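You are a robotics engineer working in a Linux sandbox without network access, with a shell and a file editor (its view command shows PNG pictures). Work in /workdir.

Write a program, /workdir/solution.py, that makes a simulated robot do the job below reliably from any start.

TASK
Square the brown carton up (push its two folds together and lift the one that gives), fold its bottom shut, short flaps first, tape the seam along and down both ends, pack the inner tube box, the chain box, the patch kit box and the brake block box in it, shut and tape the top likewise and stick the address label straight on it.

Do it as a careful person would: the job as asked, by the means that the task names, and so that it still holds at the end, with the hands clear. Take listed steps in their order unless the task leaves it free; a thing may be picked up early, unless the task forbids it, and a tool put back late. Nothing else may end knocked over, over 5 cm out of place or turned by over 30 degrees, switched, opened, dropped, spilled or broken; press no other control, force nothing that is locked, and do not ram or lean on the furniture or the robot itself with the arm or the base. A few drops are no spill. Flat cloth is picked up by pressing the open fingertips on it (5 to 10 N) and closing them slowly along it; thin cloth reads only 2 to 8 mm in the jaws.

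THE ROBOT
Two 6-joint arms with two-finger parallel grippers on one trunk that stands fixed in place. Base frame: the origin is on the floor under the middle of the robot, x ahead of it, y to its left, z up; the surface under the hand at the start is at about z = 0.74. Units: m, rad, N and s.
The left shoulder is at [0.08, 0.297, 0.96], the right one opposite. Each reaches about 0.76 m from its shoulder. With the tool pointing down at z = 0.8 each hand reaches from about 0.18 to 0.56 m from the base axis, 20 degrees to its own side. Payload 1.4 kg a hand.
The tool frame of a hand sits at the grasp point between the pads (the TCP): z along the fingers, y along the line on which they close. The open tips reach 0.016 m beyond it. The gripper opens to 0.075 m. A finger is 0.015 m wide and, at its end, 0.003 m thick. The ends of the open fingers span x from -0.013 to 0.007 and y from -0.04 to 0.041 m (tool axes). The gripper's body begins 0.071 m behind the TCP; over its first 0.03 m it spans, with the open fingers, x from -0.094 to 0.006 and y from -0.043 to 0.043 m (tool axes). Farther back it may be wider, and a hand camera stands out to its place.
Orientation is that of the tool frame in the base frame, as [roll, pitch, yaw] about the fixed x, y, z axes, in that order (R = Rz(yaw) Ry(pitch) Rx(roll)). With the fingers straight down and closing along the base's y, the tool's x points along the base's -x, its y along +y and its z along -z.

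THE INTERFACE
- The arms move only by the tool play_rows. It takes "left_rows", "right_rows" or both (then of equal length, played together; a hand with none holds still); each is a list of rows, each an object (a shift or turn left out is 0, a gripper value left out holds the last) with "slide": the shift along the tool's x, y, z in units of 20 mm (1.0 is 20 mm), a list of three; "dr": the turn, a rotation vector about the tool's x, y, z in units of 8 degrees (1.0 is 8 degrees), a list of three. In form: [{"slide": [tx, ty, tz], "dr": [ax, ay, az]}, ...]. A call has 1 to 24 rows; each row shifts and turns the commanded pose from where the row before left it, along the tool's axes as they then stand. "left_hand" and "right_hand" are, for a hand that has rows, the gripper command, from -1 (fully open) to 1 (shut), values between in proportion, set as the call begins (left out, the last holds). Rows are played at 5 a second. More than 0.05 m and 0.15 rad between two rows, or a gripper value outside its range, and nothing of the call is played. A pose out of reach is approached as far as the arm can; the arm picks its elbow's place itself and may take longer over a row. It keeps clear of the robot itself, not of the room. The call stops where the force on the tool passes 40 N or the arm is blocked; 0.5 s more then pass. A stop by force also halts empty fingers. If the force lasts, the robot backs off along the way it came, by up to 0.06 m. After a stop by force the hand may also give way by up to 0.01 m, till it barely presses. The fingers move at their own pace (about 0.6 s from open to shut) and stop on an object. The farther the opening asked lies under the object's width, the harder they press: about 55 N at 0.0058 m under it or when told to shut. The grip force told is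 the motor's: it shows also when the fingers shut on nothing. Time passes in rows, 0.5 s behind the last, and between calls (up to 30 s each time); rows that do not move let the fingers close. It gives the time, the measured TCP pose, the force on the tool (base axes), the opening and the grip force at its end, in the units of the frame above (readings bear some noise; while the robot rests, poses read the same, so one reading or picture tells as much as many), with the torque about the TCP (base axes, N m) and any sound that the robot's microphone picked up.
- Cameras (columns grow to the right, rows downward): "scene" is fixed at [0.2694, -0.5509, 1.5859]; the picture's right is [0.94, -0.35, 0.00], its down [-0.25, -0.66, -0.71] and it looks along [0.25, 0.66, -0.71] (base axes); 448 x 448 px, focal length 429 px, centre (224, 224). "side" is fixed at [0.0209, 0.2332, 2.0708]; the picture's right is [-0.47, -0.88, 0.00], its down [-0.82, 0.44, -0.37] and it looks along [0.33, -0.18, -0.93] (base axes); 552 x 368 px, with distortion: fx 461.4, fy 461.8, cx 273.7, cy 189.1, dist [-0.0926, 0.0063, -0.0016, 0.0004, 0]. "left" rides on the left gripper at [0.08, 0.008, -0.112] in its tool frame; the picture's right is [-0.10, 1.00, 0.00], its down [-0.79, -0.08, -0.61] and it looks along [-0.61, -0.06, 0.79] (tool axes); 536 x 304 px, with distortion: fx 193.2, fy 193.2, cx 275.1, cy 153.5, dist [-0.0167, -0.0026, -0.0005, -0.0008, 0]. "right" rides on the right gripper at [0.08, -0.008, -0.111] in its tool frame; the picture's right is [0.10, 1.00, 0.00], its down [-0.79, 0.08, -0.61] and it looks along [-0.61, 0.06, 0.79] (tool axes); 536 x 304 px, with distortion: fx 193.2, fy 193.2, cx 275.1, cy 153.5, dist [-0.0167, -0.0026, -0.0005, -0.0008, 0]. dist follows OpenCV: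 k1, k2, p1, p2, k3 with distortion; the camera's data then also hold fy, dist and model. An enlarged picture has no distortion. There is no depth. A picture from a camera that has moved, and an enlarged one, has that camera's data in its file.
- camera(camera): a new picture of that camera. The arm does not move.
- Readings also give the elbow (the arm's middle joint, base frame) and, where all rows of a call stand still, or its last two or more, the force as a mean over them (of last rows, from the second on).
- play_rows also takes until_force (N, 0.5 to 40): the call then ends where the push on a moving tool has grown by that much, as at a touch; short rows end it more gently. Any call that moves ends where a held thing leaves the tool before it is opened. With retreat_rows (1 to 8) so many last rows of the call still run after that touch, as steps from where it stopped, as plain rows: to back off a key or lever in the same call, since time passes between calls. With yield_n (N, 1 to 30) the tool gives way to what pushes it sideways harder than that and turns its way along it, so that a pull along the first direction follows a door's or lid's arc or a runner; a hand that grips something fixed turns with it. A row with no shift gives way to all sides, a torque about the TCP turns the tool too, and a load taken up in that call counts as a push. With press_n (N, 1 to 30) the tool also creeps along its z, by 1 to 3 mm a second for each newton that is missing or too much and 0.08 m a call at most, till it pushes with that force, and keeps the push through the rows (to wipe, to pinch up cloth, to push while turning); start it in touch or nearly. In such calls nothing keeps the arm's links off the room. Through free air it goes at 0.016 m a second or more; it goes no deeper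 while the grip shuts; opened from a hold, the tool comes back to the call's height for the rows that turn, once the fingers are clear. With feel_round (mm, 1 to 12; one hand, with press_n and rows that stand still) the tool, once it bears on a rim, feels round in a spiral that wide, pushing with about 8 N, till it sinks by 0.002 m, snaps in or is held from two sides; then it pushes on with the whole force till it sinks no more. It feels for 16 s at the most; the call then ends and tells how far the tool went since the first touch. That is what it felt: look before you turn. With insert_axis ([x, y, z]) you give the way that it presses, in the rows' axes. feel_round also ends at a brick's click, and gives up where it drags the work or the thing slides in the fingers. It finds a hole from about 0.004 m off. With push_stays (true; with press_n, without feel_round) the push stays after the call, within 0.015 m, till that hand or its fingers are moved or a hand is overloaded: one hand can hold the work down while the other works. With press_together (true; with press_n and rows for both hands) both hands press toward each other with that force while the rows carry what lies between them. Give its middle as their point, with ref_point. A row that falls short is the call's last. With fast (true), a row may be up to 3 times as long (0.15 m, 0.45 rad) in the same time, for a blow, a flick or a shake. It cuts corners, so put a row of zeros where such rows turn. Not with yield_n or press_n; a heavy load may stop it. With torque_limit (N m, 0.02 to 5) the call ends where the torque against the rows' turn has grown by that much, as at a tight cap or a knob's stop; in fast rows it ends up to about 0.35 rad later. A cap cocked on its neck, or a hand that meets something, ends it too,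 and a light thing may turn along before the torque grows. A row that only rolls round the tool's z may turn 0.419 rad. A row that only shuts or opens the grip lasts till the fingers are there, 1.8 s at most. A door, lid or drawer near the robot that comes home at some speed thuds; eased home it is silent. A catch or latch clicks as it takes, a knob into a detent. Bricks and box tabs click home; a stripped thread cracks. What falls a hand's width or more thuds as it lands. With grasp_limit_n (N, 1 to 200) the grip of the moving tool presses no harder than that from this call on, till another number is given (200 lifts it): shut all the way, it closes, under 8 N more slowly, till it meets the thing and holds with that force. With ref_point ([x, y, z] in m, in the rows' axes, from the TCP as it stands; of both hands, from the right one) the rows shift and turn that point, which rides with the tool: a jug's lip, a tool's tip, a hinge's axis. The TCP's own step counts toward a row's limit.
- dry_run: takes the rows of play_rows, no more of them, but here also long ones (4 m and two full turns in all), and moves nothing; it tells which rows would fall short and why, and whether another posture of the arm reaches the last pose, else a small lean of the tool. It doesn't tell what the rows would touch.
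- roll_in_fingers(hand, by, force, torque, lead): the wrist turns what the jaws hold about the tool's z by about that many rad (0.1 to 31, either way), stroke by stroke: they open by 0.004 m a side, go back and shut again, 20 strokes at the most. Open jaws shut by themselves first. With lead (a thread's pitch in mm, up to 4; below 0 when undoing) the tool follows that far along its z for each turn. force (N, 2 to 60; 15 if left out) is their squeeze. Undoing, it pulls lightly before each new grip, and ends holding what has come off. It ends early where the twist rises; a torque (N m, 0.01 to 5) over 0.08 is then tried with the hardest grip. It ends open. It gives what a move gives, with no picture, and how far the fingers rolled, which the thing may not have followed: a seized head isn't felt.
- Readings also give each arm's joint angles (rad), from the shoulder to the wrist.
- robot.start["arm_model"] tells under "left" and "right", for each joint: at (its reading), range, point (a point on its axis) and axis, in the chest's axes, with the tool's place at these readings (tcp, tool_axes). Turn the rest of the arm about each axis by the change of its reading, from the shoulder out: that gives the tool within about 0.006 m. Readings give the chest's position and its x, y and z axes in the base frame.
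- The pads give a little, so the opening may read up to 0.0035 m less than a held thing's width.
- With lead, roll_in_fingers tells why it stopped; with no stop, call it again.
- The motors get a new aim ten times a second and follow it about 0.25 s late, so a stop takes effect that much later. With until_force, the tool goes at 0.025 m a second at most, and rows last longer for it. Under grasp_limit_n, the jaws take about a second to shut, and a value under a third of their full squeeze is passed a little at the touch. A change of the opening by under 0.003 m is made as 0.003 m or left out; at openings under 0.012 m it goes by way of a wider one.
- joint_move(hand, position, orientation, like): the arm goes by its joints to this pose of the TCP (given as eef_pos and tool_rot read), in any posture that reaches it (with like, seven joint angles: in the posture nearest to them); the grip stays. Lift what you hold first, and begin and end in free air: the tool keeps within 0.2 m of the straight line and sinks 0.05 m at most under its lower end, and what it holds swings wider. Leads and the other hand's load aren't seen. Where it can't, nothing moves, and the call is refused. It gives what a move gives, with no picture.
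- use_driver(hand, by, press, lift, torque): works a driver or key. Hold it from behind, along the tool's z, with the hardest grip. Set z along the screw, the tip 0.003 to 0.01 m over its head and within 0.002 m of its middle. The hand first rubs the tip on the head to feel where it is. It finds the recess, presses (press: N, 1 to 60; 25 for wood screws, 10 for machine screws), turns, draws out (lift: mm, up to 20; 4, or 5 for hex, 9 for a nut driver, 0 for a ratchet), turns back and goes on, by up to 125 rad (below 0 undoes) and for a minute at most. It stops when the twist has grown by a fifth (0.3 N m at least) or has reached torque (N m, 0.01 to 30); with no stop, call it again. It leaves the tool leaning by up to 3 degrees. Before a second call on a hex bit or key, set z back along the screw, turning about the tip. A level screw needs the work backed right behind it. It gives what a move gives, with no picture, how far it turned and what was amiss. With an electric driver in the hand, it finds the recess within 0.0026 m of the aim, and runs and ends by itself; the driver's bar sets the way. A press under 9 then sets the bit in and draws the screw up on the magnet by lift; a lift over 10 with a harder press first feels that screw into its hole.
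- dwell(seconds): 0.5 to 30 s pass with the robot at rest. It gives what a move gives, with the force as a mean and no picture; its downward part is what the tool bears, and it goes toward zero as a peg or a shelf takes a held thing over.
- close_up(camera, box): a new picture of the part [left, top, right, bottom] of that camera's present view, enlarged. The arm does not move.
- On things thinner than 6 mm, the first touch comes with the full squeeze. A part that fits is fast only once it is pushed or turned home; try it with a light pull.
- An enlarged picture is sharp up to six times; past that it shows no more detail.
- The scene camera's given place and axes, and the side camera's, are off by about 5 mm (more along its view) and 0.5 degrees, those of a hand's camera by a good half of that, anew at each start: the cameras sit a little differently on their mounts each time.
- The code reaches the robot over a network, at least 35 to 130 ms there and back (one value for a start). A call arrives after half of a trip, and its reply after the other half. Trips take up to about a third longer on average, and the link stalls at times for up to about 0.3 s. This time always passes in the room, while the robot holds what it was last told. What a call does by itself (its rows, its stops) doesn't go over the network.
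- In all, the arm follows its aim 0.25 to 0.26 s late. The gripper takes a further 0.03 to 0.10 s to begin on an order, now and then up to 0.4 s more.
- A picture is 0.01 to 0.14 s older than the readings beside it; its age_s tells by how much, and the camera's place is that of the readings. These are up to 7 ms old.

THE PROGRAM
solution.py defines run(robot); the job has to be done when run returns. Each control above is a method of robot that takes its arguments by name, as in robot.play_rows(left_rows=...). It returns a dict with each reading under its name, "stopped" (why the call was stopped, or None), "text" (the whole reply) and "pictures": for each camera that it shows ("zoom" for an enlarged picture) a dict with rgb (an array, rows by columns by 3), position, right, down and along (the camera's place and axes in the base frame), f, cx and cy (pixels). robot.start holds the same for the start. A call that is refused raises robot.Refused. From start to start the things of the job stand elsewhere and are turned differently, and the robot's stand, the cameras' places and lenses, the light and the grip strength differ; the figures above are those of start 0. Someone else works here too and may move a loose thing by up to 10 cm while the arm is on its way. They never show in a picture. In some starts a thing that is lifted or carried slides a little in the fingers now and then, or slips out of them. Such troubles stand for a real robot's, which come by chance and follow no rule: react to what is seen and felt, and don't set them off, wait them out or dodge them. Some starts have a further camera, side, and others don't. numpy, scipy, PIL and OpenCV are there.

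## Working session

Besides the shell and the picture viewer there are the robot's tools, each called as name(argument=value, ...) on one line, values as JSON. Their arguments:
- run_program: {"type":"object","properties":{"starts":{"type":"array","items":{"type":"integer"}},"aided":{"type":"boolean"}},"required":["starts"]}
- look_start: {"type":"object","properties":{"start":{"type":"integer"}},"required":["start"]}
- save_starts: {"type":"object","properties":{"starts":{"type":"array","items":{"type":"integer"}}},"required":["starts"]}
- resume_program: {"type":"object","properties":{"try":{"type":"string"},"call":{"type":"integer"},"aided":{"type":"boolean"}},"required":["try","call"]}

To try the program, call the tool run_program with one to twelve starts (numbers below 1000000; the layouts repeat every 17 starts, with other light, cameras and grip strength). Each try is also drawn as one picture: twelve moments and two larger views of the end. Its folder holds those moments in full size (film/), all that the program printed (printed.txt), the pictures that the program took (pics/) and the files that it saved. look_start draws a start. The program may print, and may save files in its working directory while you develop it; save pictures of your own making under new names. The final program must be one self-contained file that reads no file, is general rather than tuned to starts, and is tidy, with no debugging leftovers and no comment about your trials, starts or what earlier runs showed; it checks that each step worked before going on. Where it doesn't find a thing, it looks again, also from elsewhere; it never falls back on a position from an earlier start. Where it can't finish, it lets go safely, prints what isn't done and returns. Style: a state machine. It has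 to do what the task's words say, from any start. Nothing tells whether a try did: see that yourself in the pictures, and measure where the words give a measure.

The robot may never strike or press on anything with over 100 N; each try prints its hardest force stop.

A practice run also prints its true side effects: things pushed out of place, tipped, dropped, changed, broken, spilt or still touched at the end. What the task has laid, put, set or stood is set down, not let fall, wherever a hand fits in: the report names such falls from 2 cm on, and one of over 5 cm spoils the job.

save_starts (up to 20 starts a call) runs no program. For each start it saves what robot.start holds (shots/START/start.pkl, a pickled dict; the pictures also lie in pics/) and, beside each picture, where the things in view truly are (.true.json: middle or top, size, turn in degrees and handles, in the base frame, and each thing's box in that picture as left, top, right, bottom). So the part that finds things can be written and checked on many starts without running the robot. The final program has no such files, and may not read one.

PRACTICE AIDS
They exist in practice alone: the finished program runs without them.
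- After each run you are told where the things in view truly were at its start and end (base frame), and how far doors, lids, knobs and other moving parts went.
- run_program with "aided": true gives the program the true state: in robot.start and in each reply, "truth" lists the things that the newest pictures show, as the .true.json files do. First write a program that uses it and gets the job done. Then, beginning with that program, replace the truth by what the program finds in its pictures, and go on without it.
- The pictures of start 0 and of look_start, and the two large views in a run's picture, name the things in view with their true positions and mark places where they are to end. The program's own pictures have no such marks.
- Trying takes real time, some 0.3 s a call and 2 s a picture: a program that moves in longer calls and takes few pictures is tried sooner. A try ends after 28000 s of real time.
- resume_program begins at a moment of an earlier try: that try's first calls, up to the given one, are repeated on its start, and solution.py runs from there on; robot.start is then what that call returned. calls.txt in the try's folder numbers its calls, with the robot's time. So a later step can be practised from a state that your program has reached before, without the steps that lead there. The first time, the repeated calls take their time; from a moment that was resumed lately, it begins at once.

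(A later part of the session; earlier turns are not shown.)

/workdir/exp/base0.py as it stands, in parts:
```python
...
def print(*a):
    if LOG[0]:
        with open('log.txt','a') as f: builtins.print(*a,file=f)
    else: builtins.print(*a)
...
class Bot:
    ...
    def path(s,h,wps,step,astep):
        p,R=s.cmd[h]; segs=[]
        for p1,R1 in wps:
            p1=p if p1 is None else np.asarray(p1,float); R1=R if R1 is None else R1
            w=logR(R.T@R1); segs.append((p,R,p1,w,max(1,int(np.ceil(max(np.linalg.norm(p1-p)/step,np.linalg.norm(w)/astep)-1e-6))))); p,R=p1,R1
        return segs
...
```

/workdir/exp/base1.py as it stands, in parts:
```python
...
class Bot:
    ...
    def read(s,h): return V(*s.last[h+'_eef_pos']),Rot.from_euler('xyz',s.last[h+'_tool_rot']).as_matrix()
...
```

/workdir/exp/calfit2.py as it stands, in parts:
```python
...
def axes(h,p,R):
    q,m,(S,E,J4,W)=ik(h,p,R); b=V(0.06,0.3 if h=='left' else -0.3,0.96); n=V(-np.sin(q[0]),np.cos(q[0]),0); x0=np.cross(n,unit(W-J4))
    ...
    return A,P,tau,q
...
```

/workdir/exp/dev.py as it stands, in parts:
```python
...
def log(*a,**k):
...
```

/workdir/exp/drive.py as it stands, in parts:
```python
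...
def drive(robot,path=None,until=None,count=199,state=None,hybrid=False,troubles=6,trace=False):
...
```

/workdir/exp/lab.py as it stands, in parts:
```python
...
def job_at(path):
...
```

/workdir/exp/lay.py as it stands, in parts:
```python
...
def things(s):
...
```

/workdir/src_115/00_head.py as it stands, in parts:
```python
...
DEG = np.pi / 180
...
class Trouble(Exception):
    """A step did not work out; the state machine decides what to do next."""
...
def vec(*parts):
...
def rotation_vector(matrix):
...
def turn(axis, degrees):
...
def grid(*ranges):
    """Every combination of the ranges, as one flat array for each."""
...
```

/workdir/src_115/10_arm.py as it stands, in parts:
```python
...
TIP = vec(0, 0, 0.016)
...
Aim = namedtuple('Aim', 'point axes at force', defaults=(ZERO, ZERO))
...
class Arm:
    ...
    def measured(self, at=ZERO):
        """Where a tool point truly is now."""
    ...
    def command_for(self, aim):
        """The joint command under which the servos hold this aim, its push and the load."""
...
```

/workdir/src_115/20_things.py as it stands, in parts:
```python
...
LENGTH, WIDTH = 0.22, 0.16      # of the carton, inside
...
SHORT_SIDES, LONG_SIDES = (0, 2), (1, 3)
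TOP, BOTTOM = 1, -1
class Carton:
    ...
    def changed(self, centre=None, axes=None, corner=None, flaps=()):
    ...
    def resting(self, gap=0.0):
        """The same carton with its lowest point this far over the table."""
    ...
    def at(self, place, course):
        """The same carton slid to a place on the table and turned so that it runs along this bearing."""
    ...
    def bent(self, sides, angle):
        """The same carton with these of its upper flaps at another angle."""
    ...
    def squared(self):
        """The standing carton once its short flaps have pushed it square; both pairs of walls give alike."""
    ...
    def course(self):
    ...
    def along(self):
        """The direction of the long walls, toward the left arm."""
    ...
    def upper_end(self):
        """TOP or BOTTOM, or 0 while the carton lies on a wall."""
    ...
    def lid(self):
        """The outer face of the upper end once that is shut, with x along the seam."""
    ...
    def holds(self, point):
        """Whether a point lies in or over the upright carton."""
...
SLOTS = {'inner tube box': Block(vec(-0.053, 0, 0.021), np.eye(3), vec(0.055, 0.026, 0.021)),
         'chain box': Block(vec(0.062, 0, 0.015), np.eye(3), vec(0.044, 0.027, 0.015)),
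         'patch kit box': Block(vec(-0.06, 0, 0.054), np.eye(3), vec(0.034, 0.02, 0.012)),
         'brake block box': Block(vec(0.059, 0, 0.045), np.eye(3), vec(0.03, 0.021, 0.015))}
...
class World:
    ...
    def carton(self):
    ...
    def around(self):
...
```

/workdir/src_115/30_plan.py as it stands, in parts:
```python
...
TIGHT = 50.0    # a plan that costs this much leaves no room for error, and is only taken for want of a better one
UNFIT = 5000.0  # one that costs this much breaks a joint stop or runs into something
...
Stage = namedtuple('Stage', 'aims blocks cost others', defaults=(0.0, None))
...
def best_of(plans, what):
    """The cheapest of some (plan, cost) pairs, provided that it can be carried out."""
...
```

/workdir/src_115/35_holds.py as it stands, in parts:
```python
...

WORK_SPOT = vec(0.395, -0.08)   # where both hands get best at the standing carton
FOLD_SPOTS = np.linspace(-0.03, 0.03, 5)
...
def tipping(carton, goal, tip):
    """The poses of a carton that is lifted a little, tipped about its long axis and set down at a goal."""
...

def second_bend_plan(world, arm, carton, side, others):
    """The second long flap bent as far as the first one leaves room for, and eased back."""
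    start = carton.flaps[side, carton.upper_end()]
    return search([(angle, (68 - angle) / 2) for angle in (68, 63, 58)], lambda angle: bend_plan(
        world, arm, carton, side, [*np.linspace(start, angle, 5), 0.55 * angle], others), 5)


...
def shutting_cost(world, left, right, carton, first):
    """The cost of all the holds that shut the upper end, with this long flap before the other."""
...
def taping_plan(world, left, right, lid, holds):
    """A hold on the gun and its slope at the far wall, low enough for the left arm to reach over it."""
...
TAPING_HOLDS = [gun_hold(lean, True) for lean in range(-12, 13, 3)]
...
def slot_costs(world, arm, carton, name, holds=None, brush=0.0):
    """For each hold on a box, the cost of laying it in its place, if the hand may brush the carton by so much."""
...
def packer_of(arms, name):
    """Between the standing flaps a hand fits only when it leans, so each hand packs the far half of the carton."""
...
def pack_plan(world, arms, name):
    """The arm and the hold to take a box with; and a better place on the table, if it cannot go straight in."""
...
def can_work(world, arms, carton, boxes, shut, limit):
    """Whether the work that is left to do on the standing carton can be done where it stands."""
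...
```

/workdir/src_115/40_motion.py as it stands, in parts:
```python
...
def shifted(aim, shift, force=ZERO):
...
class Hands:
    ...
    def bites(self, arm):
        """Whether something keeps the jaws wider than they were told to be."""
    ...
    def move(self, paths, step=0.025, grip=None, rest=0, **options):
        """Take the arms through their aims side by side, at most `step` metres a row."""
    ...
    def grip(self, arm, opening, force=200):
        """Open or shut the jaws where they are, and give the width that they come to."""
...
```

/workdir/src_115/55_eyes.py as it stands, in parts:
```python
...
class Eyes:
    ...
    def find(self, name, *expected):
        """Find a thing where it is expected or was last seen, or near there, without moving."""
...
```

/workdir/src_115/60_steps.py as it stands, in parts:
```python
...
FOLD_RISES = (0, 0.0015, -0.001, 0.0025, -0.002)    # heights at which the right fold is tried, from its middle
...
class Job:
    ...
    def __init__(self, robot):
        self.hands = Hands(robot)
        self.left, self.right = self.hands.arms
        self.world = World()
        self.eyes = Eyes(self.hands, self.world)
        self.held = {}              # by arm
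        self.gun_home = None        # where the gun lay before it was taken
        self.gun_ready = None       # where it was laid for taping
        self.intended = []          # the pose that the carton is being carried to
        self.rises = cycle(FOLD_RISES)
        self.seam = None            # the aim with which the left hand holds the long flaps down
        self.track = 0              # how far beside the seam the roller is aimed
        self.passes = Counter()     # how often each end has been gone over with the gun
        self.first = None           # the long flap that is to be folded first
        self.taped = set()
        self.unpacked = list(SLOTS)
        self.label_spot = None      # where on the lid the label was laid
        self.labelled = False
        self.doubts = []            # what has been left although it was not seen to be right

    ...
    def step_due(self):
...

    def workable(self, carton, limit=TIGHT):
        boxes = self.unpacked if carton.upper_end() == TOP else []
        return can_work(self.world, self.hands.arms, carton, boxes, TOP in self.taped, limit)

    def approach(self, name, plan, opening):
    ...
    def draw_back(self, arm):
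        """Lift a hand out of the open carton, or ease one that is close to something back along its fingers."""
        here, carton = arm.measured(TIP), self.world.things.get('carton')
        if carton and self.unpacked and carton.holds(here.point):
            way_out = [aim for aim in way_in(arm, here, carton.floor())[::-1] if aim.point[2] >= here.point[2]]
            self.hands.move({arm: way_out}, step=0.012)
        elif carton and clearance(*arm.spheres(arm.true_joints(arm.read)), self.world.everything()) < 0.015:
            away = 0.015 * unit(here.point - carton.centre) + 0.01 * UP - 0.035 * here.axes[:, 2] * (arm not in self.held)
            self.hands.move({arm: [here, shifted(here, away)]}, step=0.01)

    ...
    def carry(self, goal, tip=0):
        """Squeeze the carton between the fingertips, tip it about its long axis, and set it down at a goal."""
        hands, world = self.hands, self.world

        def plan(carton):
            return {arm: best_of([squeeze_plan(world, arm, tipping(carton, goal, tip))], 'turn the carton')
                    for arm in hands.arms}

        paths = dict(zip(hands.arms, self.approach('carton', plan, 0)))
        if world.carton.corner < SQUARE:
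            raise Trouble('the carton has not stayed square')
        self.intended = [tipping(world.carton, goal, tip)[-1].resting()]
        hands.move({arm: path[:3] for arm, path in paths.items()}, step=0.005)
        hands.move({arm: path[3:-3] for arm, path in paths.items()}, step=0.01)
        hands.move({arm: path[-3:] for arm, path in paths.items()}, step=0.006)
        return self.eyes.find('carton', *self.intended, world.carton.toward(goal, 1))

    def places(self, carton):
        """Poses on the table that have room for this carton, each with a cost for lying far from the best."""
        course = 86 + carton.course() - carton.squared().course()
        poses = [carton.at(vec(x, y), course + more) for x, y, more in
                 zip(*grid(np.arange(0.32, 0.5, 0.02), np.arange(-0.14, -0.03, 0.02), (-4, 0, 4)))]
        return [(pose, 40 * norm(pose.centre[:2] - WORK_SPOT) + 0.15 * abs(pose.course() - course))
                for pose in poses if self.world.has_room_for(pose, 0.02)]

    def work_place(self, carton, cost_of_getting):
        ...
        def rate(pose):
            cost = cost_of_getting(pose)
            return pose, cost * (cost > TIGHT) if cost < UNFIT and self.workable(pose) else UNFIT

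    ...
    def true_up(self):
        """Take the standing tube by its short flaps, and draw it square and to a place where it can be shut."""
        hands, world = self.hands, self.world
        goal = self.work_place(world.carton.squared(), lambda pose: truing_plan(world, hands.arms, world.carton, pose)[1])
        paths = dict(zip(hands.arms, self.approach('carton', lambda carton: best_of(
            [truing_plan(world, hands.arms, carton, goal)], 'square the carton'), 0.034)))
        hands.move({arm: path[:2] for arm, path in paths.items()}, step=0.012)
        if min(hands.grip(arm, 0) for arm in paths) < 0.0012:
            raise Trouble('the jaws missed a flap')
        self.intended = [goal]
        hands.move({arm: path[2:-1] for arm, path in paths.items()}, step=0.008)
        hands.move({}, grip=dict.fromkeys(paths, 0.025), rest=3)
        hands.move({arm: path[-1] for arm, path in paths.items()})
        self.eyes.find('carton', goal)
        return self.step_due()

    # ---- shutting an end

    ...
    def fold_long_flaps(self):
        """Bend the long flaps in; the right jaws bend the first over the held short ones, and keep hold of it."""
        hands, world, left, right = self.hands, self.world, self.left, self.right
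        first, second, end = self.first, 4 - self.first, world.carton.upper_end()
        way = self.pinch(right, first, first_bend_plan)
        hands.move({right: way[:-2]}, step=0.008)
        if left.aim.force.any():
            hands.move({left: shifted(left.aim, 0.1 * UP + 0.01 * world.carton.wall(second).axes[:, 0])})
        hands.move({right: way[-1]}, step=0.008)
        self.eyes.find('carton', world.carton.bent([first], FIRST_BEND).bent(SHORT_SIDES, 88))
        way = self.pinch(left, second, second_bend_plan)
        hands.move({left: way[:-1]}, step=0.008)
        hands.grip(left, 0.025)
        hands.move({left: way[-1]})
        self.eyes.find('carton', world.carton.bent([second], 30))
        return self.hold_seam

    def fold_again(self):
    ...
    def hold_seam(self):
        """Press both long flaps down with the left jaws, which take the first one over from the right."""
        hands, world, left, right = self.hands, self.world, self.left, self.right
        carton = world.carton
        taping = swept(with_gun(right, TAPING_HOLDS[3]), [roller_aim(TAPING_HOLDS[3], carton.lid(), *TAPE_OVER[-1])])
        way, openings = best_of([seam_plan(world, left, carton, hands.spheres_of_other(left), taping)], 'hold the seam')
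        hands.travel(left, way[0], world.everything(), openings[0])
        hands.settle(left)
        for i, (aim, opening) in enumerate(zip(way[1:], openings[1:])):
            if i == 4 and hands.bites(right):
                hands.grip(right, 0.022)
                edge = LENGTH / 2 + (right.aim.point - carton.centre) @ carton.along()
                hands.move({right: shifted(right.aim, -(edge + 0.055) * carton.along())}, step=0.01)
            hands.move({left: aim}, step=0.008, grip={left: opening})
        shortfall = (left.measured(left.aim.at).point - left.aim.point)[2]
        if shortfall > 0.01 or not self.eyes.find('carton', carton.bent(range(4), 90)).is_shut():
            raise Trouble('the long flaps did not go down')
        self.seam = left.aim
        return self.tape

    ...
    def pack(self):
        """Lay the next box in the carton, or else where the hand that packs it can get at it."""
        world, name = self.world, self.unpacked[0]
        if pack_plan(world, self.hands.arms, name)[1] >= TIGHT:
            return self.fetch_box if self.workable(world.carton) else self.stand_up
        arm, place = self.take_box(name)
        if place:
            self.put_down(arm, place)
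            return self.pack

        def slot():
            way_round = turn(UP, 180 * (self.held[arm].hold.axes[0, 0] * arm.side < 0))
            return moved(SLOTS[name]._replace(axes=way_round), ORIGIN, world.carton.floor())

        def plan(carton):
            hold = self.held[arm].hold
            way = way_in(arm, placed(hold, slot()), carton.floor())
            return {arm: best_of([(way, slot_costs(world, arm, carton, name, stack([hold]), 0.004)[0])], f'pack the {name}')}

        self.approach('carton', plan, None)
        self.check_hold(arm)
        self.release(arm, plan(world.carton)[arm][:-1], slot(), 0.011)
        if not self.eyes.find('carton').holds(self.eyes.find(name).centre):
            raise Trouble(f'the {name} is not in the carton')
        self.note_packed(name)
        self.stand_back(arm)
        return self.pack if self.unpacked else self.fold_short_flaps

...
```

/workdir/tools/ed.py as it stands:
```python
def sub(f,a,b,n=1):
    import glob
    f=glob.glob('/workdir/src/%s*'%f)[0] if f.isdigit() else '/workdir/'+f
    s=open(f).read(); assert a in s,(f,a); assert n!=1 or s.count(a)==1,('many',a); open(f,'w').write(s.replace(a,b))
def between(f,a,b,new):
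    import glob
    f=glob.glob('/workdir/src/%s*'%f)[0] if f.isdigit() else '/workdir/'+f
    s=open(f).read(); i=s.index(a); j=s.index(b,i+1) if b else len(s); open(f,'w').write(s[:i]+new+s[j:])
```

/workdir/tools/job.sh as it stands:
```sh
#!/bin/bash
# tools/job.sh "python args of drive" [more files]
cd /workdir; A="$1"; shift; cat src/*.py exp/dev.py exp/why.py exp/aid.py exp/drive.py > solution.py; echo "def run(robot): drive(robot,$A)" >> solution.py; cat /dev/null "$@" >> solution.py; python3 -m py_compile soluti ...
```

```bash
cd /workdir; export OMP_NUM_THREADS=1; cat > /tmp/t2.py <<'EOF'
exec(open('/workdir/exp/lab.py').read())
J=job_at('116_start130/state243.pkl'); W=J.world; c=W.carton; arms=J.hands.arms; L,R=arms
edge=LENGTH/2+(R.aim.point-c.centre)@c.along()
print(edge, R.offset/DEG)
for p in np.linspace(0,1,11):
    a=shifted(R.aim,-(edge+.055)*p*c.along())
    print(round(p,1),(R.command_for(a)/DEG).round(1))
EOF
python3 /tmp/t2.py; cat exp/replay.py | head -60
```

```text
0.04478093622413622 [ 0.243  0.283 -0.303 -1.633 -0.904 -0.532]
0.0 [ -1.6  19.3 140.8 -48.7  78.9 -85. ]
0.1 [ -3.4  18.4 140.5 -44.1  80.6 -88.5]
0.2 [ -5.2  17.5 139.9 -37.7  82.2 -93.3]
0.3 [  -7.1   16.5  138.4  -28.5   83.8 -100.2]
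0.4 [  -8.9   15.9  135.7  -14.7   85.2 -110.7]
0.5 [ -10.7   16.6  130.8    5.6   86.3 -126.7]
0.6 [ -12.5   20.2  123.1   32.2   86.9 -149.1]
0.7 [ -14.3   26.1  114.9   58.6   86.7 -173.2]
0.8 [-16.1  31.5 109.3  77.8  85.8 167.8]
0.9 [-17.9  35.2 106.1  90.   84.5 155.1]
1.0 [-19.7  37.7 104.1  97.8  83.  146.9]
import sys,time,pickle,glob,json,os
exec(''.join(open(f).read() for f in sorted(glob.glob('/workdir/src/*.py'))+['/workdir/exp/dev.py']))
def draw(p,blocks,reach=None,creased=True,rgb=None,k=1):
    im=np.uint8(np.dstack([np.clip(p.image*60+128,0,255)]*3)) if rgb is None else rgb[...,::-1].copy(); im=cv2.resize(im,None,fx=k,fy=k)
    pts=edges_of(blocks)[0]; u,d=p.project(pts); ok=p.shows(u,d)&(d<p.depths(u,blocks)+.002)
    cv=cv2.resize(np.uint8(p.arms.reshape(int(np.ceil(p.size[0]/4)),-1).T<2),im.shape[1::-1],interpolation=0); im[...,0]=np.where(cv,150,im[...,0])
    for a in u[ok]: cv2.circle(im,tuple(np.int32((a+.5)*k)),1,(0,0,255),-1)
    if reach:
        for a in p.match(blocks,reach,creased).pixels: cv2.circle(im,tuple(np.int32((a+.5)*k)),0,(0,255,0),-1)
    return im
def show(ims,cols,scale=1):
    h,w=max(i.shape[0] for i in ims),max(i.shape[1] for i in ims); M=np.zeros((h*-(-len(ims)//cols),w*cols,3),np.uint8)
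    for j,i in enumerate(ims): M[j//cols*h:j//cols*h+i.shape[0],j%cols*w:j%cols*w+i.shape[1]]=i
    cv2.imwrite('/workdir/view/a.png',cv2.resize(M,None,fx=scale,fy=scale,interpolation=cv2.INTER_AREA))
class Rb: pass
def load_survey(path):
    R,T,T0=pickle.load(open(path,'rb')); r=Rb(); r.start={**R[0][2],'pictures':{n:d for n,d,_ in R[:3]}}; H=Hands(r); W=World(); E=Eyes(H,W); cams={c.name:c for c in E.cameras.values()}; P=[]
    for n,d,rep in R: H.note(rep); P.append(Picture(cams[n],d,H)); P[-1].rgb=cv2.undistort(d['rgb'],np.r_[np.c_[np.diag(P[-1].focal),P[-1].middle],[UP]],np.array(d.get('dist',np.zeros(5))))
    E.learn_tints(P); return E,P,T
exec(open('/workdir/exp/aid.py').read())
def records(run):
    run=glob.glob('/workdir/runs/%s*'%run)[0]; out=[]
    with open(run+'/finds.pkl','rb') as f:
        while f.peek(1): out.append(dict(pickle.load(f),run=run))
    return out
@lru_cache(None)
def pic_files(run):
    F=sorted((f for f in glob.glob(run+'/kept/*.png') if '/000_' not in f),key=lambda f:int(os.path.basename(f).split('_')[0])); N=[int(l.split()[0]) for l in open(run+'/calls.txt') if 'camera' in l or 'close_up' in l]
    return dict(zip(N[::-1],F[::-1]))
def scene_of(rec):
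    r=rich(rec); H=Hands.__new__(Hands); H.left,H.right=H.arms=tuple(r['arms']); now=[a.read for a in H.arms]; H.sounds=''; H.note(dict(r['pictures'][0][3],text='')); E=eyes_from(r['eyes'],H,r['world']); cams={c.name:c for c in E.cameras.values()}; P=[]
    for name,n,d,rep in r['pictures']:
        H.note(dict(rep,text='')); f=pic_files(r['run'])[n] if n else r['run']+'/kept/000_%s.png'%name; rgb=cv2.imread(f)[...,::-1]; p=Picture(cams[name],dict(d,rgb=rgb),H)
        p.rgb=cv2.undistort(rgb,np.r_[np.c_[np.diag(p.focal),p.middle],[UP]],np.array(d.get('dist',np.zeros(5)))); P.append(p)
    for a,q in zip(H.arms,now): a.read=q
    return r,E,P
PAINT=np.uint8([(90,150,200),(60,80,100),(170,170,170),(255,255,255),(0,0,0),(255,80,0),(0,200,0),(0,255,255),(0,0,255),(200,0,200),(0,128,255)])
def crop(p,im,X,rad,n=170):
    u,d=p.project(X); h=rad*p.focal[0]/d; k=n/2/h; return cv2.warpAffine(im,np.array([[k,0,n/2-k*u[0]],[0,k,n/2-k*u[1]]]),(n,n),flags=cv2.INTER_LINEAR),lambda q:(q-u)*k+n/2
def detail(p,X,rad,models,n=170):
    a,f=crop(p,p.rgb[...,::-1].copy(),X,rad,n); b,_=crop(p,PAINT[p.shares.argmax(0)],X,rad,n)
    for B,c in zip(models,((0,0,255),(0,255,0))):
        u,d=p.project(edges_of(B)[0])
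        for q in f(u[p.shows(u,d)&(d<p.depths(u,B)+.002)]): cv2.circle(a,tuple(np.int32(q+.5)),int(n>250),c,-1)
    return a,b
```

```bash
cd /workdir; export OMP_NUM_THREADS=1; cat > /tmp/t.py <<'EOF'
exec(open('/workdir/exp/lab.py').read())
J=job_at('116_start130/state592.pkl'); W=J.world; c=W.carton; arms=J.hands.arms; L,R=arms
print({k:v.centre.round(2) for k,v in W.things.items()})
for u in (82,84):
    WHY.clear(); cc=c.at(vec(.4,-.08),u).squared().bent(range(4),0)
    print(u,[round(taping_plan(W,L,R,cc.lid(),[h])[1]) for h in TAPING_HOLDS]); print('\n'.join(w[:200] for w in WHY[:40:5]))
EOF
python3 /tmp/t.py
```

```text
{'carton': array([ 0.4 , -0.08,  0.79]), 'sign': array([ 0.8 , -0.21,  0.87]), 'feeder': array([0.64, 0.14, 0.78]), 'patch kit box': array([ 0.62, -0.01,  0.75]), 'brake block box': array([0.5 , 0.27, 0.76]), 'label': array([0.62, 0.14, 0.82]), 'gun': array([ 0.42, -0.6 ,  0.77])}
82 [7078, 17258, 7580, 7580, 7581, 13357, 14442, 16250, 16612]
taping_plan right 7076 of 10: 0:joints[ 32   2 170 -98 -36 -20]; 1:joints[ 36   5 167 -99 -40 -22]; 2:joints[  37    5  167 -102  -37  -16]; 3:joints[ 37  -6 165 -90 -37 -16]
taping_plan right 15168 of 14: 4:joints[ 68  98  14 -23 -69 -86]; 4:[0.02 0.   0.88] sph58/61 -20mm; 4:trunk* sph59/61 -16mm; 5:joints[ 68  98  13 -21 -69 -90]; 5:[0.02 0.   0.88] sph58/61 -22mm; 5:tr
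taping_plan right 5773 of 14: 6:joints[ 68  83  25 -26 -69 -73]; 7:joints[ 68  86  24 -28 -69 -73]
taping_plan right 15532 of 14: 2:joints[ 68  93  23 -28 -71 -86]; 2:[0.02 0.   0.88] sph58/61 -5mm; 2:trunk* sph59/61 -2mm; 4:joints[ 68  98  14 -23 -72 -86]; 4:[0.02 0.   0.88] sph58/61 -20mm; 4:trun
taping_plan right 6137 of 14: 6:joints[ 68  88  13 -16 -72 -70]; 7:joints[ 68  90  13 -18 -72 -70]; 8:joints[ 67  85  25 -21 -75 -73]
taping_plan right 15889 of 14: 2:joints[ 68  98  14 -24 -74 -86]; 2:[0.02 0.   0.88] sph58/61 -19mm; 2:trunk* sph59/61 -15mm; 4:joints[ 68  97  14 -23 -75 -86]; 4:[0.02 0.   0.88] sph58/61 -20mm; 4:tr
taping_plan right 6498 of 14: 5:joints[ 68  87  13 -10 -75 -65]; 6:joints[ 68  87  13 -10 -75 -66]; 7:joints[ 68  89  13 -12 -75 -66]; 8:joints[ 67  89  14  -9 -78 -69]
taping_plan right 15889 of 14: 2:joints[ 68  98  14 -24 -77 -86]; 2:[0.02 0.   0.88] sph58/61 -18mm; 2:trunk* sph59/61 -15mm; 4:joints[ 68  97  14 -23 -78 -86]; 4:[0.02 0.   0.88] sph58/61 -19mm; 4:tr
84 [7077, 5570, 79, 137, 7580, 7581, 13358, 15166, 16609]
taping_plan right 7075 of 10: 0:joints[ 30   1 170 -97 -31 -19]; 1:joints[ 35   4 167 -98 -36 -20]; 2:joints[  35    4  167 -101  -33  -15]; 3:joints[ 35  -7 165 -89 -33 -15]
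taping_plan right 14450 of 14: 4:joints[ 69  90  26 -29 -68 -82]; 5:joints[ 69  96  13 -21 -68 -86]; 5:[0.02 0.   0.88] sph58/61 -20mm; 5:trunk* sph58/61 -12mm; 6:joints[ 69  96  13 -21 -68 -88]; 6:[0
taping_plan right 15897 of 14: 2:joints[ 69  99  20 -30 -70 -94]; 2:[0.02 0.   0.88] sph58/61 -25mm; 2:trunk* sph59/61 -20mm; 4:joints[ 69 102  14 -26 -71 -94]; 4:[0.02 0.   0.82] sph58/61 -5mm; 4:[0.
taping_plan right 14084 of 14: 5:joints[ 69  92  13 -18 -71 -77]; 5:[0.02 0.   0.88] sph58/61 -3mm; 6:joints[ 69  92  13 -18 -71 -79]; 6:[0.02 0.   0.88] sph58/61 -6mm; 7:joints[ 69  94  13 -20 -71 -7
taping_plan right 15894 of 14: 2:joints[ 69 100  14 -26 -73 -91]; 2:[0.02 0.   0.88] sph58/61 -28mm; 2:trunk* sph59/61 -24mm; 4:joints[ 69 100  14 -26 -74 -91]; 4:[0.02 0.   0.88] sph58/61 -29mm; 4:tr
taping_plan right 6557 of 14: 5:joints[ 69  89  13 -12 -74 -70]; 6:joints[ 69  89  13 -12 -74 -71]; 7:joints[ 69  91  13 -14 -74 -71]; 7:[0.02 0.   0.88] sph58/61 -3mm; 8:joints[ 69  91  14 -12 -78 -7
taping_plan right 15893 of 14: 2:joints[ 69 100  14 -27 -76 -92]; 2:[0.02 0.   0.88] sph58/61 -28mm; 2:trunk* sph59/61 -24mm; 4:joints[ 69 100  14 -27 -77 -92]; 4:[0.02 0.   0.88] sph58/61 -29mm; 4:tr
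taping_plan right 13354 of 14: 4:joints[ 68  85  19 -12 -76 -61]; 5:joints[ 69  88  13  -7 -77 -65]; 6:joints[ 69  88  13  -7 -77 -67]; 7:joints[ 69  90  13  -8 -77 -67]; 8:joints[ 69  90  14  -6 -80 
```

```bash
cd /workdir; export OMP_NUM_THREADS=1; cat > /tmp/t.py <<'EOF'
exec(open('/workdir/exp/lab.py').read())
choose=_choose; way_cost=_way_cost
J=job_at(sys.argv[1]); W=J.world; c=W.carton; arms=J.hands.arms; L,R=arms
for n in SLOTS: W.things.pop(n,None)
ch=lambda v:'.' if v<25 else '+' if v<TIGHT else 'o' if v<UNFIT else '#'
print(sys.argv[1],'edge',round(W.table_edge,2),(R.offset/DEG).round(1),(L.offset/DEG).round(1))
for u in (80,83,86,89,92):
    print('u',u,' y=-.14 .. -.06')
    for x in (.34,.36,.38,.40,.42):
        o=[]
        for y in (-.14,-.12,-.10,-.08,-.06):
            cc=c.changed(corner=90).at(vec(x,y),u).bent(range(4),0)
            o.append(ch(taping_plan(W,L,R,cc.lid(),TAPING_HOLDS)[1])+ch(min(shutting_cost(W,L,R,cc,f) for f in LONG_SIDES))+ch(max(slot_costs(W,packer_of(arms,n),cc,n).min() for n in SLOTS)))
        print('  ',x,' '.join(o))
EOF
ls runs/116_start127/state*.pkl | tr '\n' ' '; grep "===" runs/116_start127/log.txt | grep pack | head -1
N=$(grep "===" runs/116_start127/log.txt | grep pack | head -1 | sed -E 's/.*#([0-9]+).*/\1/')
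(python3 /tmp/t.py 116_start130/state592.pkl > /tmp/a.txt &  python3 /tmp/t.py 116_start127/state$N.pkl > /tmp/b.txt; wait); paste /tmp/a.txt /tmp/b.txt
```

```text
runs/116_start127/state131.pkl runs/116_start127/state147.pkl runs/116_start127/state162.pkl runs/116_start127/state182.pkl runs/116_start127/state206.pkl runs/116_start127/state240.pkl runs/116_start127/state255.pkl runs/116_start127/state283.pkl runs/116_start127/state327.pkl runs/116_start127/state340.pkl runs/116_start127/state356.pkl runs/116_start127/state373.pkl runs/116_start127/state383.pkl runs/116_start127/state403.pkl runs/116_start127/state435.pkl runs/116_start127/state48.pkl runs/116_start127/state485.pkl runs/116_start127/state519.pkl runs/116_start127/state559.pkl runs/116_start127/state593.pkl runs/116_start127/state639.pkl runs/116_start127/state653.pkl runs/116_start127/state663.pkl runs/116_start127/state702.pkl runs/116_start127/state727.pkl runs/116_start127/state760.pkl runs/116_start127/state77.pkl runs/116_start127/state776.pkl runs/116_start127/state805.pkl runs/116_start127/state842.pkl runs/116_start127/state849.pkl runs/116_start127/state878.pkl runs/116_start127/state895.pkl runs/116_start127/state914.pkl runs/116_start127/state933.pkl runs/116_start127/state934.pkl === #373 pack t=687 cpu=101 
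116_start130/state592.pkl edge 0.26 [ 0.2  0.3 -0.3 -1.6 -0.9 -0.5] [-0.7 -0.7  0.3 -2.1  1.1 -1. ]	116_start127/state373.pkl edge 0.22 [ 0.4  0.3 -0.5  0.8 -2.   2.9] [-0.4  0.2  0.6  0.3 -0.9  0.9]
u 80  y=-.14 .. -.06	u 80  y=-.14 .. -.06
   0.34 o.. o.. ... o.. o..	   0.34 o.. o.. o.. o.. o..
   0.36 o.. o.. ... o.. o..	   0.36 o.. o.. o.. o.. o..
   0.38 o.o ... ... ... ...	   0.38 o.. o.. o.. o.. o..
   0.4 o.# ..# o.. #.. #..	   0.4 #.# o.. ... o.. #..
   0.42 #.# #.# #.# #.. #..	   0.42 #.# o.# o.. #.. #..
u 83  y=-.14 .. -.06	u 83  y=-.14 .. -.06
   0.34 o.. ... ... ... o..	   0.34 o.. ... ... ... o..
   0.36 o.. ... ... ... ...	   0.36 ... ... ... ... ...
   0.38 ... ... ... ... ...	   0.38 ... ... ... ... ...
   0.4 o.# ... ... o.. o..	   0.4 o.. ... ... ... o..
   0.42 #.# o.# ..o o.. #..	   0.42 o.# ... ... #.. o..
u 86  y=-.14 .. -.06	u 86  y=-.14 .. -.06
   0.34 o.. ... ... o.. o..	   0.34 o.. o.. ... o.. o..
   0.36 ... ... ... ... ...	   0.36 o.. ... ... ... ...
   0.38 o.. ... ... ... ...	   0.38 ... ... ... ... ...
   0.4 o.# ... ... ... o..	   0.4 o.. ... ... ... ...
   0.42 ..# ..# ... ... ...	   0.42 o.# ... ... ... o..
u 89  y=-.14 .. -.06	u 89  y=-.14 .. -.06
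   0.34 #.. o.. o.. o.. #..	   0.34 o.. o.. o.. o.. #..
   0.36 o.. ... ... ... ...	   0.36 o.. ... o.. ... ...
   0.38 o.. o.. ... ... ...	   0.38 ... ... ... ... ...
   0.4 ..# ... ... ... ...	   0.4 ... ... ... ... ...
   0.42 ..# ..# ... ... ...	   0.42 ..# ... ... ... ...
u 92  y=-.14 .. -.06	u 92  y=-.14 .. -.06
   0.34 #.. #.. #.. #.. #..	   0.34 #.. #.. #.. #.. #..
   0.36 o.. o.. ... o.. o..	   0.36 o.. o.. ... o.. #..
   0.38 o.. ... ... ... ...	   0.38 o.. ... ... ... ...
   0.4 o.# ... ... ... ...	   0.4 o.. ... ... ... ...
   0.42 .o# ..o ... ... ...	   0.42 ..# ... ... ... ...
```

```bash
cd /workdir/tools; python3 - <<'EOF'
from ed import *
sub('35',"WORK_SPOT = vec(0.395, -0.08)   #","WORK_SPOT = vec(0.39, -0.09)    #")
sub('60',"zip(*grid(np.arange(0.32, 0.5, 0.02), np.arange(-0.14, -0.03, 0.02), (-4, 0, 4)))]","zip(*grid(np.arange(0.33, 0.5, 0.02), np.arange(-0.15, -0.02, 0.02), (-4, 0, 4)))]")
sub('60',"""        self.rises = cycle(FOLD_RISES)
""","""        self.shifts = 0             # how often it has been shifted since it was last tipped
        self.rises = cycle(FOLD_RISES)
""")
sub('60',"""    def workable(self, carton, limit=TIGHT):
        boxes = self.unpacked if carton.upper_end() == TOP else []
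        return can_work(self.world, self.hands.arms, carton, boxes, TOP in self.taped, limit)
""","""    def limit(self):
        \"\"\"The cost from which work is put off until the carton stands better; a tight fit will do if shifting does not help.\"\"\"
        return TIGHT if self.shifts < 2 else UNFIT

    def workable(self, carton, limit=None):
        boxes = self.unpacked if carton.upper_end() == TOP else []
        return can_work(self.world, self.hands.arms, carton, boxes, TOP in self.taped, limit or self.limit())
""")
sub('60',"""        self.intended = [tipping(world.carton, goal, tip)[-1].resting()]
""","""        self.intended = [tipping(world.carton, goal, tip)[-1].resting()]
        self.shifts = 0 if tip else self.shifts + 1
""")
sub('60',"""        self.intended = [goal]
""","""        self.intended = [goal]
        self.shifts += 1
""")
sub('60',"if cost < UNFIT and self.workable(pose) else UNFIT","if cost < UNFIT and self.workable(pose, TIGHT) else UNFIT")
sub('60',"""        if pack_plan(world, self.hands.arms, name)[1] >= TIGHT:
            return self.fetch_box if self.workable(world.carton) else self.stand_up
""","""        inside = slot_costs(world, packer_of(self.hands.arms, name), world.carton, name).min()
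        if inside >= self.limit():
            return self.stand_up
        if pack_plan(world, self.hands.arms, name)[1] >= inside + TIGHT:
            return self.fetch_box
""")
sub('60',"return self.pack if self.unpacked else self.fold_short_flaps","return self.pack if self.unpacked else self.step_due()")
sub('35','''def second_bend_plan(''','''def slip_off_plan(world, arm, carton, hold):
    """Loosened jaws that slide along the long flap that they held and off its right end, swivelling as they must."""
    way = (LENGTH / 2 + 0.055 + (hold.point - carton.centre) @ carton.along()) * -carton.along()
    swivel, blocks = np.arange(-40, 41, 10), world.around() + carton.blocks()[:4]
    return choose(arm, [Stage(Aim(hold.point + part * way, turn(hold.axes[:, 1], min(1, 2 * part) * swivel) @ hold.axes),
                              blocks, np.abs(swivel) / 20) for part in np.linspace(0, 1, 9)[1:]], 0.022, rigid=True)


def second_bend_plan(''')
sub('60',"""                edge = LENGTH / 2 + (right.aim.point - carton.centre) @ carton.along()
                hands.move({right: shifted(right.aim, -(edge + 0.055) * carton.along())}, step=0.01)
""","""                hands.move({right: best_of([slip_off_plan(world, right, carton, right.aim)], 'let go of the flap')}, step=0.01)
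""")
EOF
cd /workdir; export OMP_NUM_THREADS=1; cat > /tmp/t2.py <<'EOF'
exec(open('/workdir/exp/lab.py').read())
import re
for run in sorted(glob.glob('runs/11[0-6]_*'))+sorted(glob.glob('runs/10[4-9]_*')):
    if not os.path.exists(run+'/log.txt'): continue
    for n in re.findall(r'=== #(\d+) hold_seam',open(run+'/log.txt').read()):
        try: J=job_at(run[5:]+'/state%s.pkl'%n)
        except Exception as e: continue
        W=J.world; c=W.carton; L,R=J.hands.arms
        if not J.hands.bites(R): continue
        WHY.clear(); way,cost=slip_off_plan(W,R,c,R.aim)
        print(run[5:],n,'u%.0f'%c.course(),J.first,'%.1f'%cost,'swivel %.0f'%(rotation_vector(way[-1].axes@R.aim.axes.T)@R.aim.axes[:,1]/DEG),(R.command_for(R.aim)/DEG).round(),(R.command_for(way[-1])/DEG).round(),WHY[:1])
EOF
python3 /tmp/t2.py | head -50
```

```text
(no output)
```

```bash
cd /workdir; export OMP_NUM_THREADS=1; sed -i 's/except Exception as e: continue/except Exception as e: print(run,repr(e)); continue/; s/if not J.hands.bites(R): continue/if R.opening>.001: continue/' /tmp/t2.py; python3 /tmp/t2.py 2>&1| head -50
```

```text
110_start108 215 u86 1 0.4 swivel 0 [ -6.  15. 142. -41.  56.  88.] [-20.  16. 136. -22.  67.  73.] []
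110_start109 245 u84 1 0.3 swivel 0 [ -7.  20. 140. -42.  57.  88.] [-19.  19. 135. -25.  68.  73.] []
110_start109 694 u87 3 0.3 swivel 0 [ -5.  37. 142. -61.  53.  87.] [-18.  35. 138. -45.  64.  75.] []
110_start110 216 u89 1 0.2 swivel 0 [ -6.  11. 147. -42.  51.  84.] [-19.  12. 141. -27.  63.  72.] []
111_start111 383 u87 1 0.3 swivel 0 [ -6.  19. 140. -42.  57.  86.] [-17.  19. 135. -24.  67.  72.] []
111_start111 864 u87 3 0.2 swivel 0 [ -5.  36. 144. -64.  51.  87.] [-17.  34. 141. -48.  62.  75.] []
111_start112 274 u86 1 0.4 swivel 0 [ -6.  14. 147. -49.  56.  90.] [-20.  14. 141. -28.  68.  73.] []
111_start112 724 u87 3 0.2 swivel 0 [ -7.  34. 150. -70.  52.  88.] [-20.  31. 145. -50.  64.  74.] []
111_start113 374 u86 1 3.1 swivel -20 [ -1.  19. 142. -47.  54.  92.] [-16.   5. 150. -34.  47.  82.] []
111_start113 926 u84 1 9477.1 swivel 10 [ -9.  55. 112.  84.  79.  86.] [-23.  62. 111.  99.  75.  65.] ['slip_off_plan right 9477 of 8: 1:joints[-12  58 113  89  81  77]; 2:joints[-14  59 113  93  82  71]; 3:joints[-16  61 114  97  82  65]; 4:joints[-17  62 113  97  80  65]; 5:joints[-19  62 113  98  79  65]; 6:joints[-21  62 112  98  77  65]']
111_start114 276 u85 1 0.1 swivel 0 [ -5.  12. 148. -45.  46.  88.] [-18.  11. 145. -34.  58.  78.] []
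111_start114 726 u85 3 0.1 swivel 0 [ -5.  33. 151. -70.  46.  89.] [-19.  31. 149. -57.  58.  78.] []
111_start115 211 u95 1 5.0 swivel -40 [  0.  26. 129. -37.  62.  88.] [ -7.   4. 147. -33.  29.  86.] []
111_start115 664 u87 3 0.3 swivel 0 [ -4.  36. 144. -64.  50.  91.] [-18.  34. 141. -48.  61.  78.] []
116_start116 217 u89 1 0.5 swivel 0 [ -5.  21. 137. -38.  58.  86.] [-17.  21. 130. -17.  68.  70.] []
116_start116 857 u88 3 0.4 swivel 0 [ -6.  37. 143. -61.  57.  87.] [-19.  35. 137. -37.  68.  69.] []
116_start117 245 u86 1 0.2 swivel 0 [ -9.  13. 144. -44.  56.  86.] [-22.  14. 138. -27.  67.  73.] []
116_start117 692 u83 3 0.4 swivel 0 [ -8.  35. 149. -72.  58.  89.] [-22.  32. 144. -49.  70.  72.] []
116_start118 246 u87 1 0.3 swivel 0 [ -7.  19. 139. -41.  60.  84.] [-19.  19. 133. -22.  70.  70.] []
116_start118 710 u83 3 0.2 swivel 0 [ -3.  33. 152. -71.  43.  90.] [-18.  30. 151. -59.  56.  79.] []
116_start127 240 u86 1 0.3 swivel 0 [ -6.  13. 146. -45.  54.  86.] [-20.  13. 141. -29.  66.  72.] []
116_start127 760 u85 3 0.2 swivel 0 [ -5.  31. 155. -72.  48.  87.] [-20.  29. 151. -56.  61.  74.] []
116_start130 243 u80 1 3.0 swivel 20 [ -2.  19. 141. -49.  79. -85.] [ -15.    3.  147.  -22.   71. -104.] []
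116_start130 353 u86 1 0.2 swivel 0 [ -6.  11. 148. -42.  48.  89.] [-20.  12. 143. -29.  60.  77.] []
104_start105 266 u88 1 0.4 swivel 0 [-11.  13. 144. -41.  63.  79.] [-24.  15. 133.  -9.  72.  54.] []
104_start105 827 u84 3 0.3 swivel 0 [-11.  30. 154. -71.  56.  83.] [-25.  27. 147. -45.  67.  64.] []
104_start106 251 u91 1 0.2 swivel 0 [ -7.  11. 149. -42.  55.  85.] [-20.  12. 142. -22.  66.  69.] []
104_start106 969 u86 3 0.3 swivel 0 [ -6.  35. 150. -69.  51.  89.] [-20.  32. 146. -51.  63.  75.] []
107_start104 397 u83 1 0.3 swivel 0 [ -3.  13. 149. -52.  51.  88.] [-18.  12. 145. -35.  64.  73.] []
107_start104 915 u84 3 0.2 swivel 0 [ -7.  32. 153. -73.  50.  85.] [-21.  29. 149. -55.  62.  71.] []
107_start106 244 u89 1 0.2 swivel 0 [ -7.  13. 146. -42.  54.  86.] [-20.  14. 140. -24.  65.  72.] []
107_start106 728 u85 3 0.2 swivel 0 [ -6.  34. 151. -71.  50.  90.] [-20.  31. 148. -54.  62.  77.] []
107_start106 900 u85 3 0.3 swivel 0 [ 14.  25. 160. -73.   8.  97.] [ -3.  23. 163. -72.  25.  90.] []
107_start106 982 u81 3 0.4 swivel 0 [ -5.  35. 153. -75.  46.  92.] [-20.  31. 151. -60.  60.  79.] []
107_start106 1182 u88 3 0.9 swivel 0 [ -1. -26.  80.  80.  -1.  -0.] [ 25. -22.  78.  81. -19.  19.] []
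107_start106 1437 u84 3 0.8 swivel 0 [ -1. -26.  80.  80.  -1.  -0.] [ 25. -21.  77.  81. -19.  19.] []
107_start106 1742 u87 3 0.2 swivel 0 [ -0.  29. 155. -70.  32.  91.] [-15.  27. 153. -61.  46.  82.] []
107_start107 237 u84 1 0.2 swivel 0 [ -5.  10. 151. -45.  45.  92.] [-20.   9. 148. -33.  57.  82.] []
107_start107 696 u86 3 0.2 swivel 0 [ -5.  33. 150. -67.  46.  92.] [-19.  32. 147. -53.  58.  81.] []
```

```bash
cd /workdir/tools; python3 - <<'EOF'
from ed import *
between('35','def slip_off_plan(','def second_bend_plan(','''def slip_off_plan(world, arm, carton, hold):
    """Loosened jaws that slide along the long flap that they held and off its end, swivelling as they must."""
    out, swivel = arm.side * carton.along(), np.arange(-40, 41, 10)
    way = (LENGTH / 2 + 0.055 - (hold.point - carton.centre) @ out) * out
    blocks = world.around() + [block._replace(margin=-0.006) for block in carton.blocks()]
    return choose(arm, [Stage(Aim(hold.point + part * way, turn(hold.axes[:, 1], min(1, 2 * part) * swivel) @ hold.axes),
                              blocks, np.abs(swivel) / 10) for part in np.linspace(0, 1, 9)[1:]], 0.022, rigid=True)


''')
sub('60',"""            if i == 4 and hands.bites(right):
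                hands.grip(right, 0.022)
                hands.move({right: best_of([slip_off_plan(world, right, carton, right.aim)], 'let go of the flap')}, step=0.01)
""","""            if i == 4 and right in self.pinching:
                self.slip_off(right)
""")
sub('60',"""        self.first = None           # the long flap that is to be folded first
""","""        self.first = None           # the long flap that is to be folded first
        self.pinching = set()       # the arms that have a long flap between their jaws
""")
sub('60',"""            raise Trouble('the jaws missed a flap')
        return way[2:]
""","""            raise Trouble('the jaws missed a flap')
        self.pinching.add(arm)
        return way[2:]

    def slip_off(self, arm):
        self.pinching.remove(arm)
        self.hands.grip(arm, 0.022)
        self.hands.move({arm: slip_off_plan(self.world, arm, self.world.carton, arm.aim)[0]}, step=0.01)
""")
sub('60',"""        hands.move({left: way[-1]})
        self.eyes.find('carton', world.carton.bent([second], 30))
""","""        hands.move({left: way[-1]})
        self.pinching.remove(left)
        self.eyes.find('carton', world.carton.bent([second], 30))
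""")
sub('60','''        """Lift a hand out of the open carton, or ease one that is close to something back along its fingers."""
        here, carton = arm.measured(TIP), self.world.things.get('carton')
        if carton and self.unpacked and carton.holds(here.point):''','''        """Take a hand off a flap or out of the open carton, or ease one that is close to something back along its fingers."""
        here, carton = arm.measured(TIP), self.world.things.get('carton')
        if arm in self.pinching:
            self.slip_off(arm)
        elif carton and self.unpacked and carton.holds(here.point):''')
EOF
cd /workdir; cat exp/drive.py; cat tools/mockall.sh; sed -i 's/head -50//' /tmp/t2.py; python3 /tmp/t2.py 2>&1| grep -v "swivel 0" | cut -c1-200
```

```text
def save_job(J,state):
    if MOCK: return
    r=J.hands.robot; J.hands.robot=None; keep={k:v for k,v in J.__dict__.items() if k not in('rises','hands','left','right','world','eyes')}; keep['held']={a.name:h for a,h in J.held.items()}
    pickle.dump(plain(dict(n=r.n,truth=r.truth,state=state,H=J.hands,W=J.world,E=eyes_state(J.eyes),J=keep)),open('state%d.pkl'%r.n,'wb')); J.hands.robot=r
def make_job(robot,path=None):
    mock_eyes() if MOCK else watch_eyes()
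    if not path: return Job(Spy(robot)),'survey'
    d=load_state(path); J=Job.__new__(Job); J.__dict__.update({'rises':cycle(FOLD_RISES),'seam':None,'track':0,'gun_ready':d['W'].things.get('gun'),'doubts':[],'passes':Counter(),**d['J']}); J.hands,J.world=d['H'],d['W']; J.left,J.right=J.hands.arms; J.held={getattr(J,a):h for a,h in J.held.items()}
    J.hands.sounds=''; J.hands.caution=0; J.hands.robot=r=Spy(robot,d['n']); r.truth={**d['truth'],**r.truth}; J.eyes=eyes_from(d['E'],J.hands,J.world); J.eyes.rg=np.random.default_rng(0)
    if d['state']=='tape' and not J.seam: J.seam=J.left.aim
    return J,d['state']
def drive(robot,path=None,until=None,count=199,state=None,hybrid=False,troubles=6,trace=False):
    global HYBRID; HYBRID=hybrid
    J,st=make_job(robot,path); state=getattr(J,state or st); visits=Counter(); left=[troubles]; roll=Job.roll; feel=Hands.feel_ahead
    if trace: trace_moves(J,trace)
    def _roll(s,places,*a):
        r=roll(s,places,*a)
        if MOCK: return vec(places[-1][0]+.012*(places[-1][3]==2.5),0,places[-1][1])
        log('   roll #%d'%s.hands.robot.n,np.round(places[-1],3),(r*1e3).round()); return r
    def _feel(s,*a):
        if MOCK: return .016
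        r=feel(s,*a); log('   felt %.1f'%(r*1e3)); return r
    Job.roll=_roll; Hands.feel_ahead=_feel; init=Trouble.__init__
    def _print(text):
        log('PRINT',text); MOCK or builtins.print(text[:150]); e=sys.exc_info()[1]
        if not isinstance(e,Trouble): return
        log('TROUBLE',e,'#%d'%J.hands.robot.n,[f.name+':%d'%f.lineno for f in traceback.extract_tb(e.__traceback__)[1:]]); left[0]-=1
        if 'posture' in str(e): log(*[w[:200] for w in WHY[-2:]],sep='\n')
        elif not MOCK: log(*[astr(J.hands,a) for a in J.hands.arms],sep='\n')
    globals()['print']=_print
    while state and count and left[0]>=0:
        key=state,len(J.taped),len(J.unpacked); visits[key]+=1
        if visits[key]>TRIES: state=J.finish
        log('=== #%d %s t=%.0f cpu=%.0f'%(J.hands.robot.n,state.__name__,J.hands.reply['time_s'],time.process_time()),cstr(J.world.carton) if MOCK and J.world.things else ''); count-=1; WHY.clear()
        try: state=J.attempt(state)
        except Exception:
            log(traceback.format_exc()); raise
        save_job(J,state and state.__name__)
        if state and state.__name__==until: break
    log('=== end #%d'%J.hands.robot.n)
    return J

def trace_moves(J,name):
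    move=Hands.move
    def _move(H,paths,step=.025,grip=None,rest=0,**o):
        if sys._getframe(1).f_code.co_name in('travel','settle','grip') or not paths: return move(H,paths,step,grip,rest,**o)
        paths={a:p if isinstance(p,list) else [p] for a,p in paths.items()}
        for i in range(max(map(len,paths.values()))):
            move(H,{a:p[min(i,len(p)-1)] for a,p in paths.items()},step,grip,rest,**o); J.eyes.close_up(J.world.carton.centre,.25); c=true_thing(H.robot.now,'carton',J.world.carton)
            log(' >%d'%H.robot.n,cstr(c),'tilt %.1f'%(c.axes[2,0]/DEG),'' if c.upper_end() else flat_frame(c).centre[:2],*['\n        '+astr(H,a) for a in paths if a.aim.force.any()])
    Hands.move=_move
#!/bin/bash
cd /workdir; export OMP_NUM_THREADS=1; mkdir -p /tmp/m; echo "${@:-$(seq 0 16)}" | tr ' ' '\n' | xargs -P2 -I{} sh -c 'LAY={} python3 tools/mock.py $(({}%17)) > /tmp/m/{}.txt 2>&1'
for n in ${@:-$(seq 0 16)}; do echo "$n: $(grep -c '^===' /tmp/m/$n.txt) $(grep -E 'TROUBLE|Done|Error' /tmp/m/$n.txt | cut -c1-130 | head -3) $(tail -1 /tmp/m/$n.txt | cut -d, -f2)"; done
111_start113 926 u84 1 9478.0 swivel 10 [ -9.  55. 112.  84.  79.  86.] [-23.  62. 111.  99.  75.  65.] ['slip_off_plan right 9478 of 8: 1:joints[-12  58 113  89  81  77]; 2:joints[-14  59 113  93  82
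116_start130 243 u80 1 4.4 swivel 20 [ -2.  19. 141. -49.  79. -85.] [ -15.    3.  147.  -22.   71. -104.] []
```

```bash
cd /workdir; python3 - <<'EOF'
s=open('exp/drive.py').read()
s=s.replace("keep['held']={a.name:h for a,h in J.held.items()}","keep['held']={a.name:h for a,h in J.held.items()}; keep['pinching']=[a.name for a in J.pinching]")
s=s.replace("'passes':Counter(),**d['J']})","'passes':Counter(),'shifts':0,'pinching':['right']*(d['state']=='hold_seam' and d['H'].right.opening<.001),**d['J']})")
s=s.replace("    J.hands.sounds=''; J.hands.caution=0;","    J.pinching={getattr(J,a) for a in J.pinching}; J.hands.sounds=''; J.hands.caution=0;")
open('exp/drive.py','w').write(s)
EOF
tools/job.sh "None,troubles=0"; time tools/mockall.sh 0 1 2 3 4 5 6 7 8
```

```text
0: 34 PRINT Done.  cpu 80.8
1: 32 PRINT Done.  cpu 83.4
2: 32 PRINT Done.  cpu 96.6
3: 32 PRINT Done.  cpu 113.6
4: 34 PRINT Done.  cpu 74.0
5: 30 PRINT Done.  cpu 68.1
6: 34 PRINT Done.  cpu 77.3
7: 33 PRINT Done.  cpu 75.5
8: 35 PRINT Done.  cpu 89.4
real	7m0.175s
user	11m47.155s
sys	0m46.467s
```

```bash
cd /workdir; time tools/mockall.sh 9 10 11 12 13 14 15 16; grep -h "=== .* \(fold_short\|take_label\)" /tmp/m/{0,1,2,3,4,5,6,7,8,9,10,11,12,13,14,15,16}.txt | awk '{print $3,$6,$7,$9}' | sort | uniq -c
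```

```text
9: 30 PRINT Done.  cpu 65.6
10: 31 PRINT Done.  cpu 63.8
11: 34 PRINT Done.  cpu 75.2
12: 31 PRINT Done.  cpu 68.9
13: 31 PRINT Done.  cpu 80.8
14: 14 TROUBLE no posture serves to work on the carton #197 ['stand_up:2367', 'work_place:2348', 'best_of:615']  cpu 206.3
15: 33 PRINT Done.  cpu 67.7
16: 33 PRINT Done.  cpu 64.0
      1 fold_short_flaps 0.370 -0.090 u86
      1 fold_short_flaps 0.370 -0.090 u90
     13 fold_short_flaps 0.390 -0.090 u86
     15 fold_short_flaps 0.390 -0.090 u90
      1 fold_short_flaps 0.390 -0.110 u82
      1 fold_short_flaps 0.410 -0.090 u86
      1 fold_short_flaps 0.410 -0.090 u90
      1 take_label 0.370 -0.090 u86
     12 take_label 0.390 -0.090 u86
      1 take_label 0.390 -0.090 u90
      1 take_label 0.390 -0.110 u82
      1 take_label 0.390 -0.110 u86
      1 take_label 0.410 -0.090 u86
real	5m48.981s
user	10m52.252s
sys	0m33.966s
```

```bash
cd /workdir; python3 tools/ends.py 116; cat tools/ends.py
```

```text
"tools/ends.py RUN: the last close-up of each try"
import sys,glob,cv2,numpy as np
ims=[]
for run in sorted(glob.glob('/workdir/runs/%s_*'%sys.argv[1])):
    f=sorted(glob.glob(run+'/film/*.png')+glob.glob(run+'/kept_film/*.png'),key=lambda f:f.split('/')[-1])[-1]; im=cv2.imread(f); im=cv2.resize(im,(380,380),interpolation=cv2.INTER_AREA)
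    cv2.putText(im,run.split('start')[-1],(4,16),0,.6,(0,255,255),2); ims.append(im)
c=min(len(ims),5 if len(ims)>6 else 3); ims+=[ims[0]*0]*(-len(ims)%c)
cv2.imwrite('/workdir/view/a.png',np.vstack([np.hstack(ims[i:i+c]) for i in range(0,len(ims),c)]))
```

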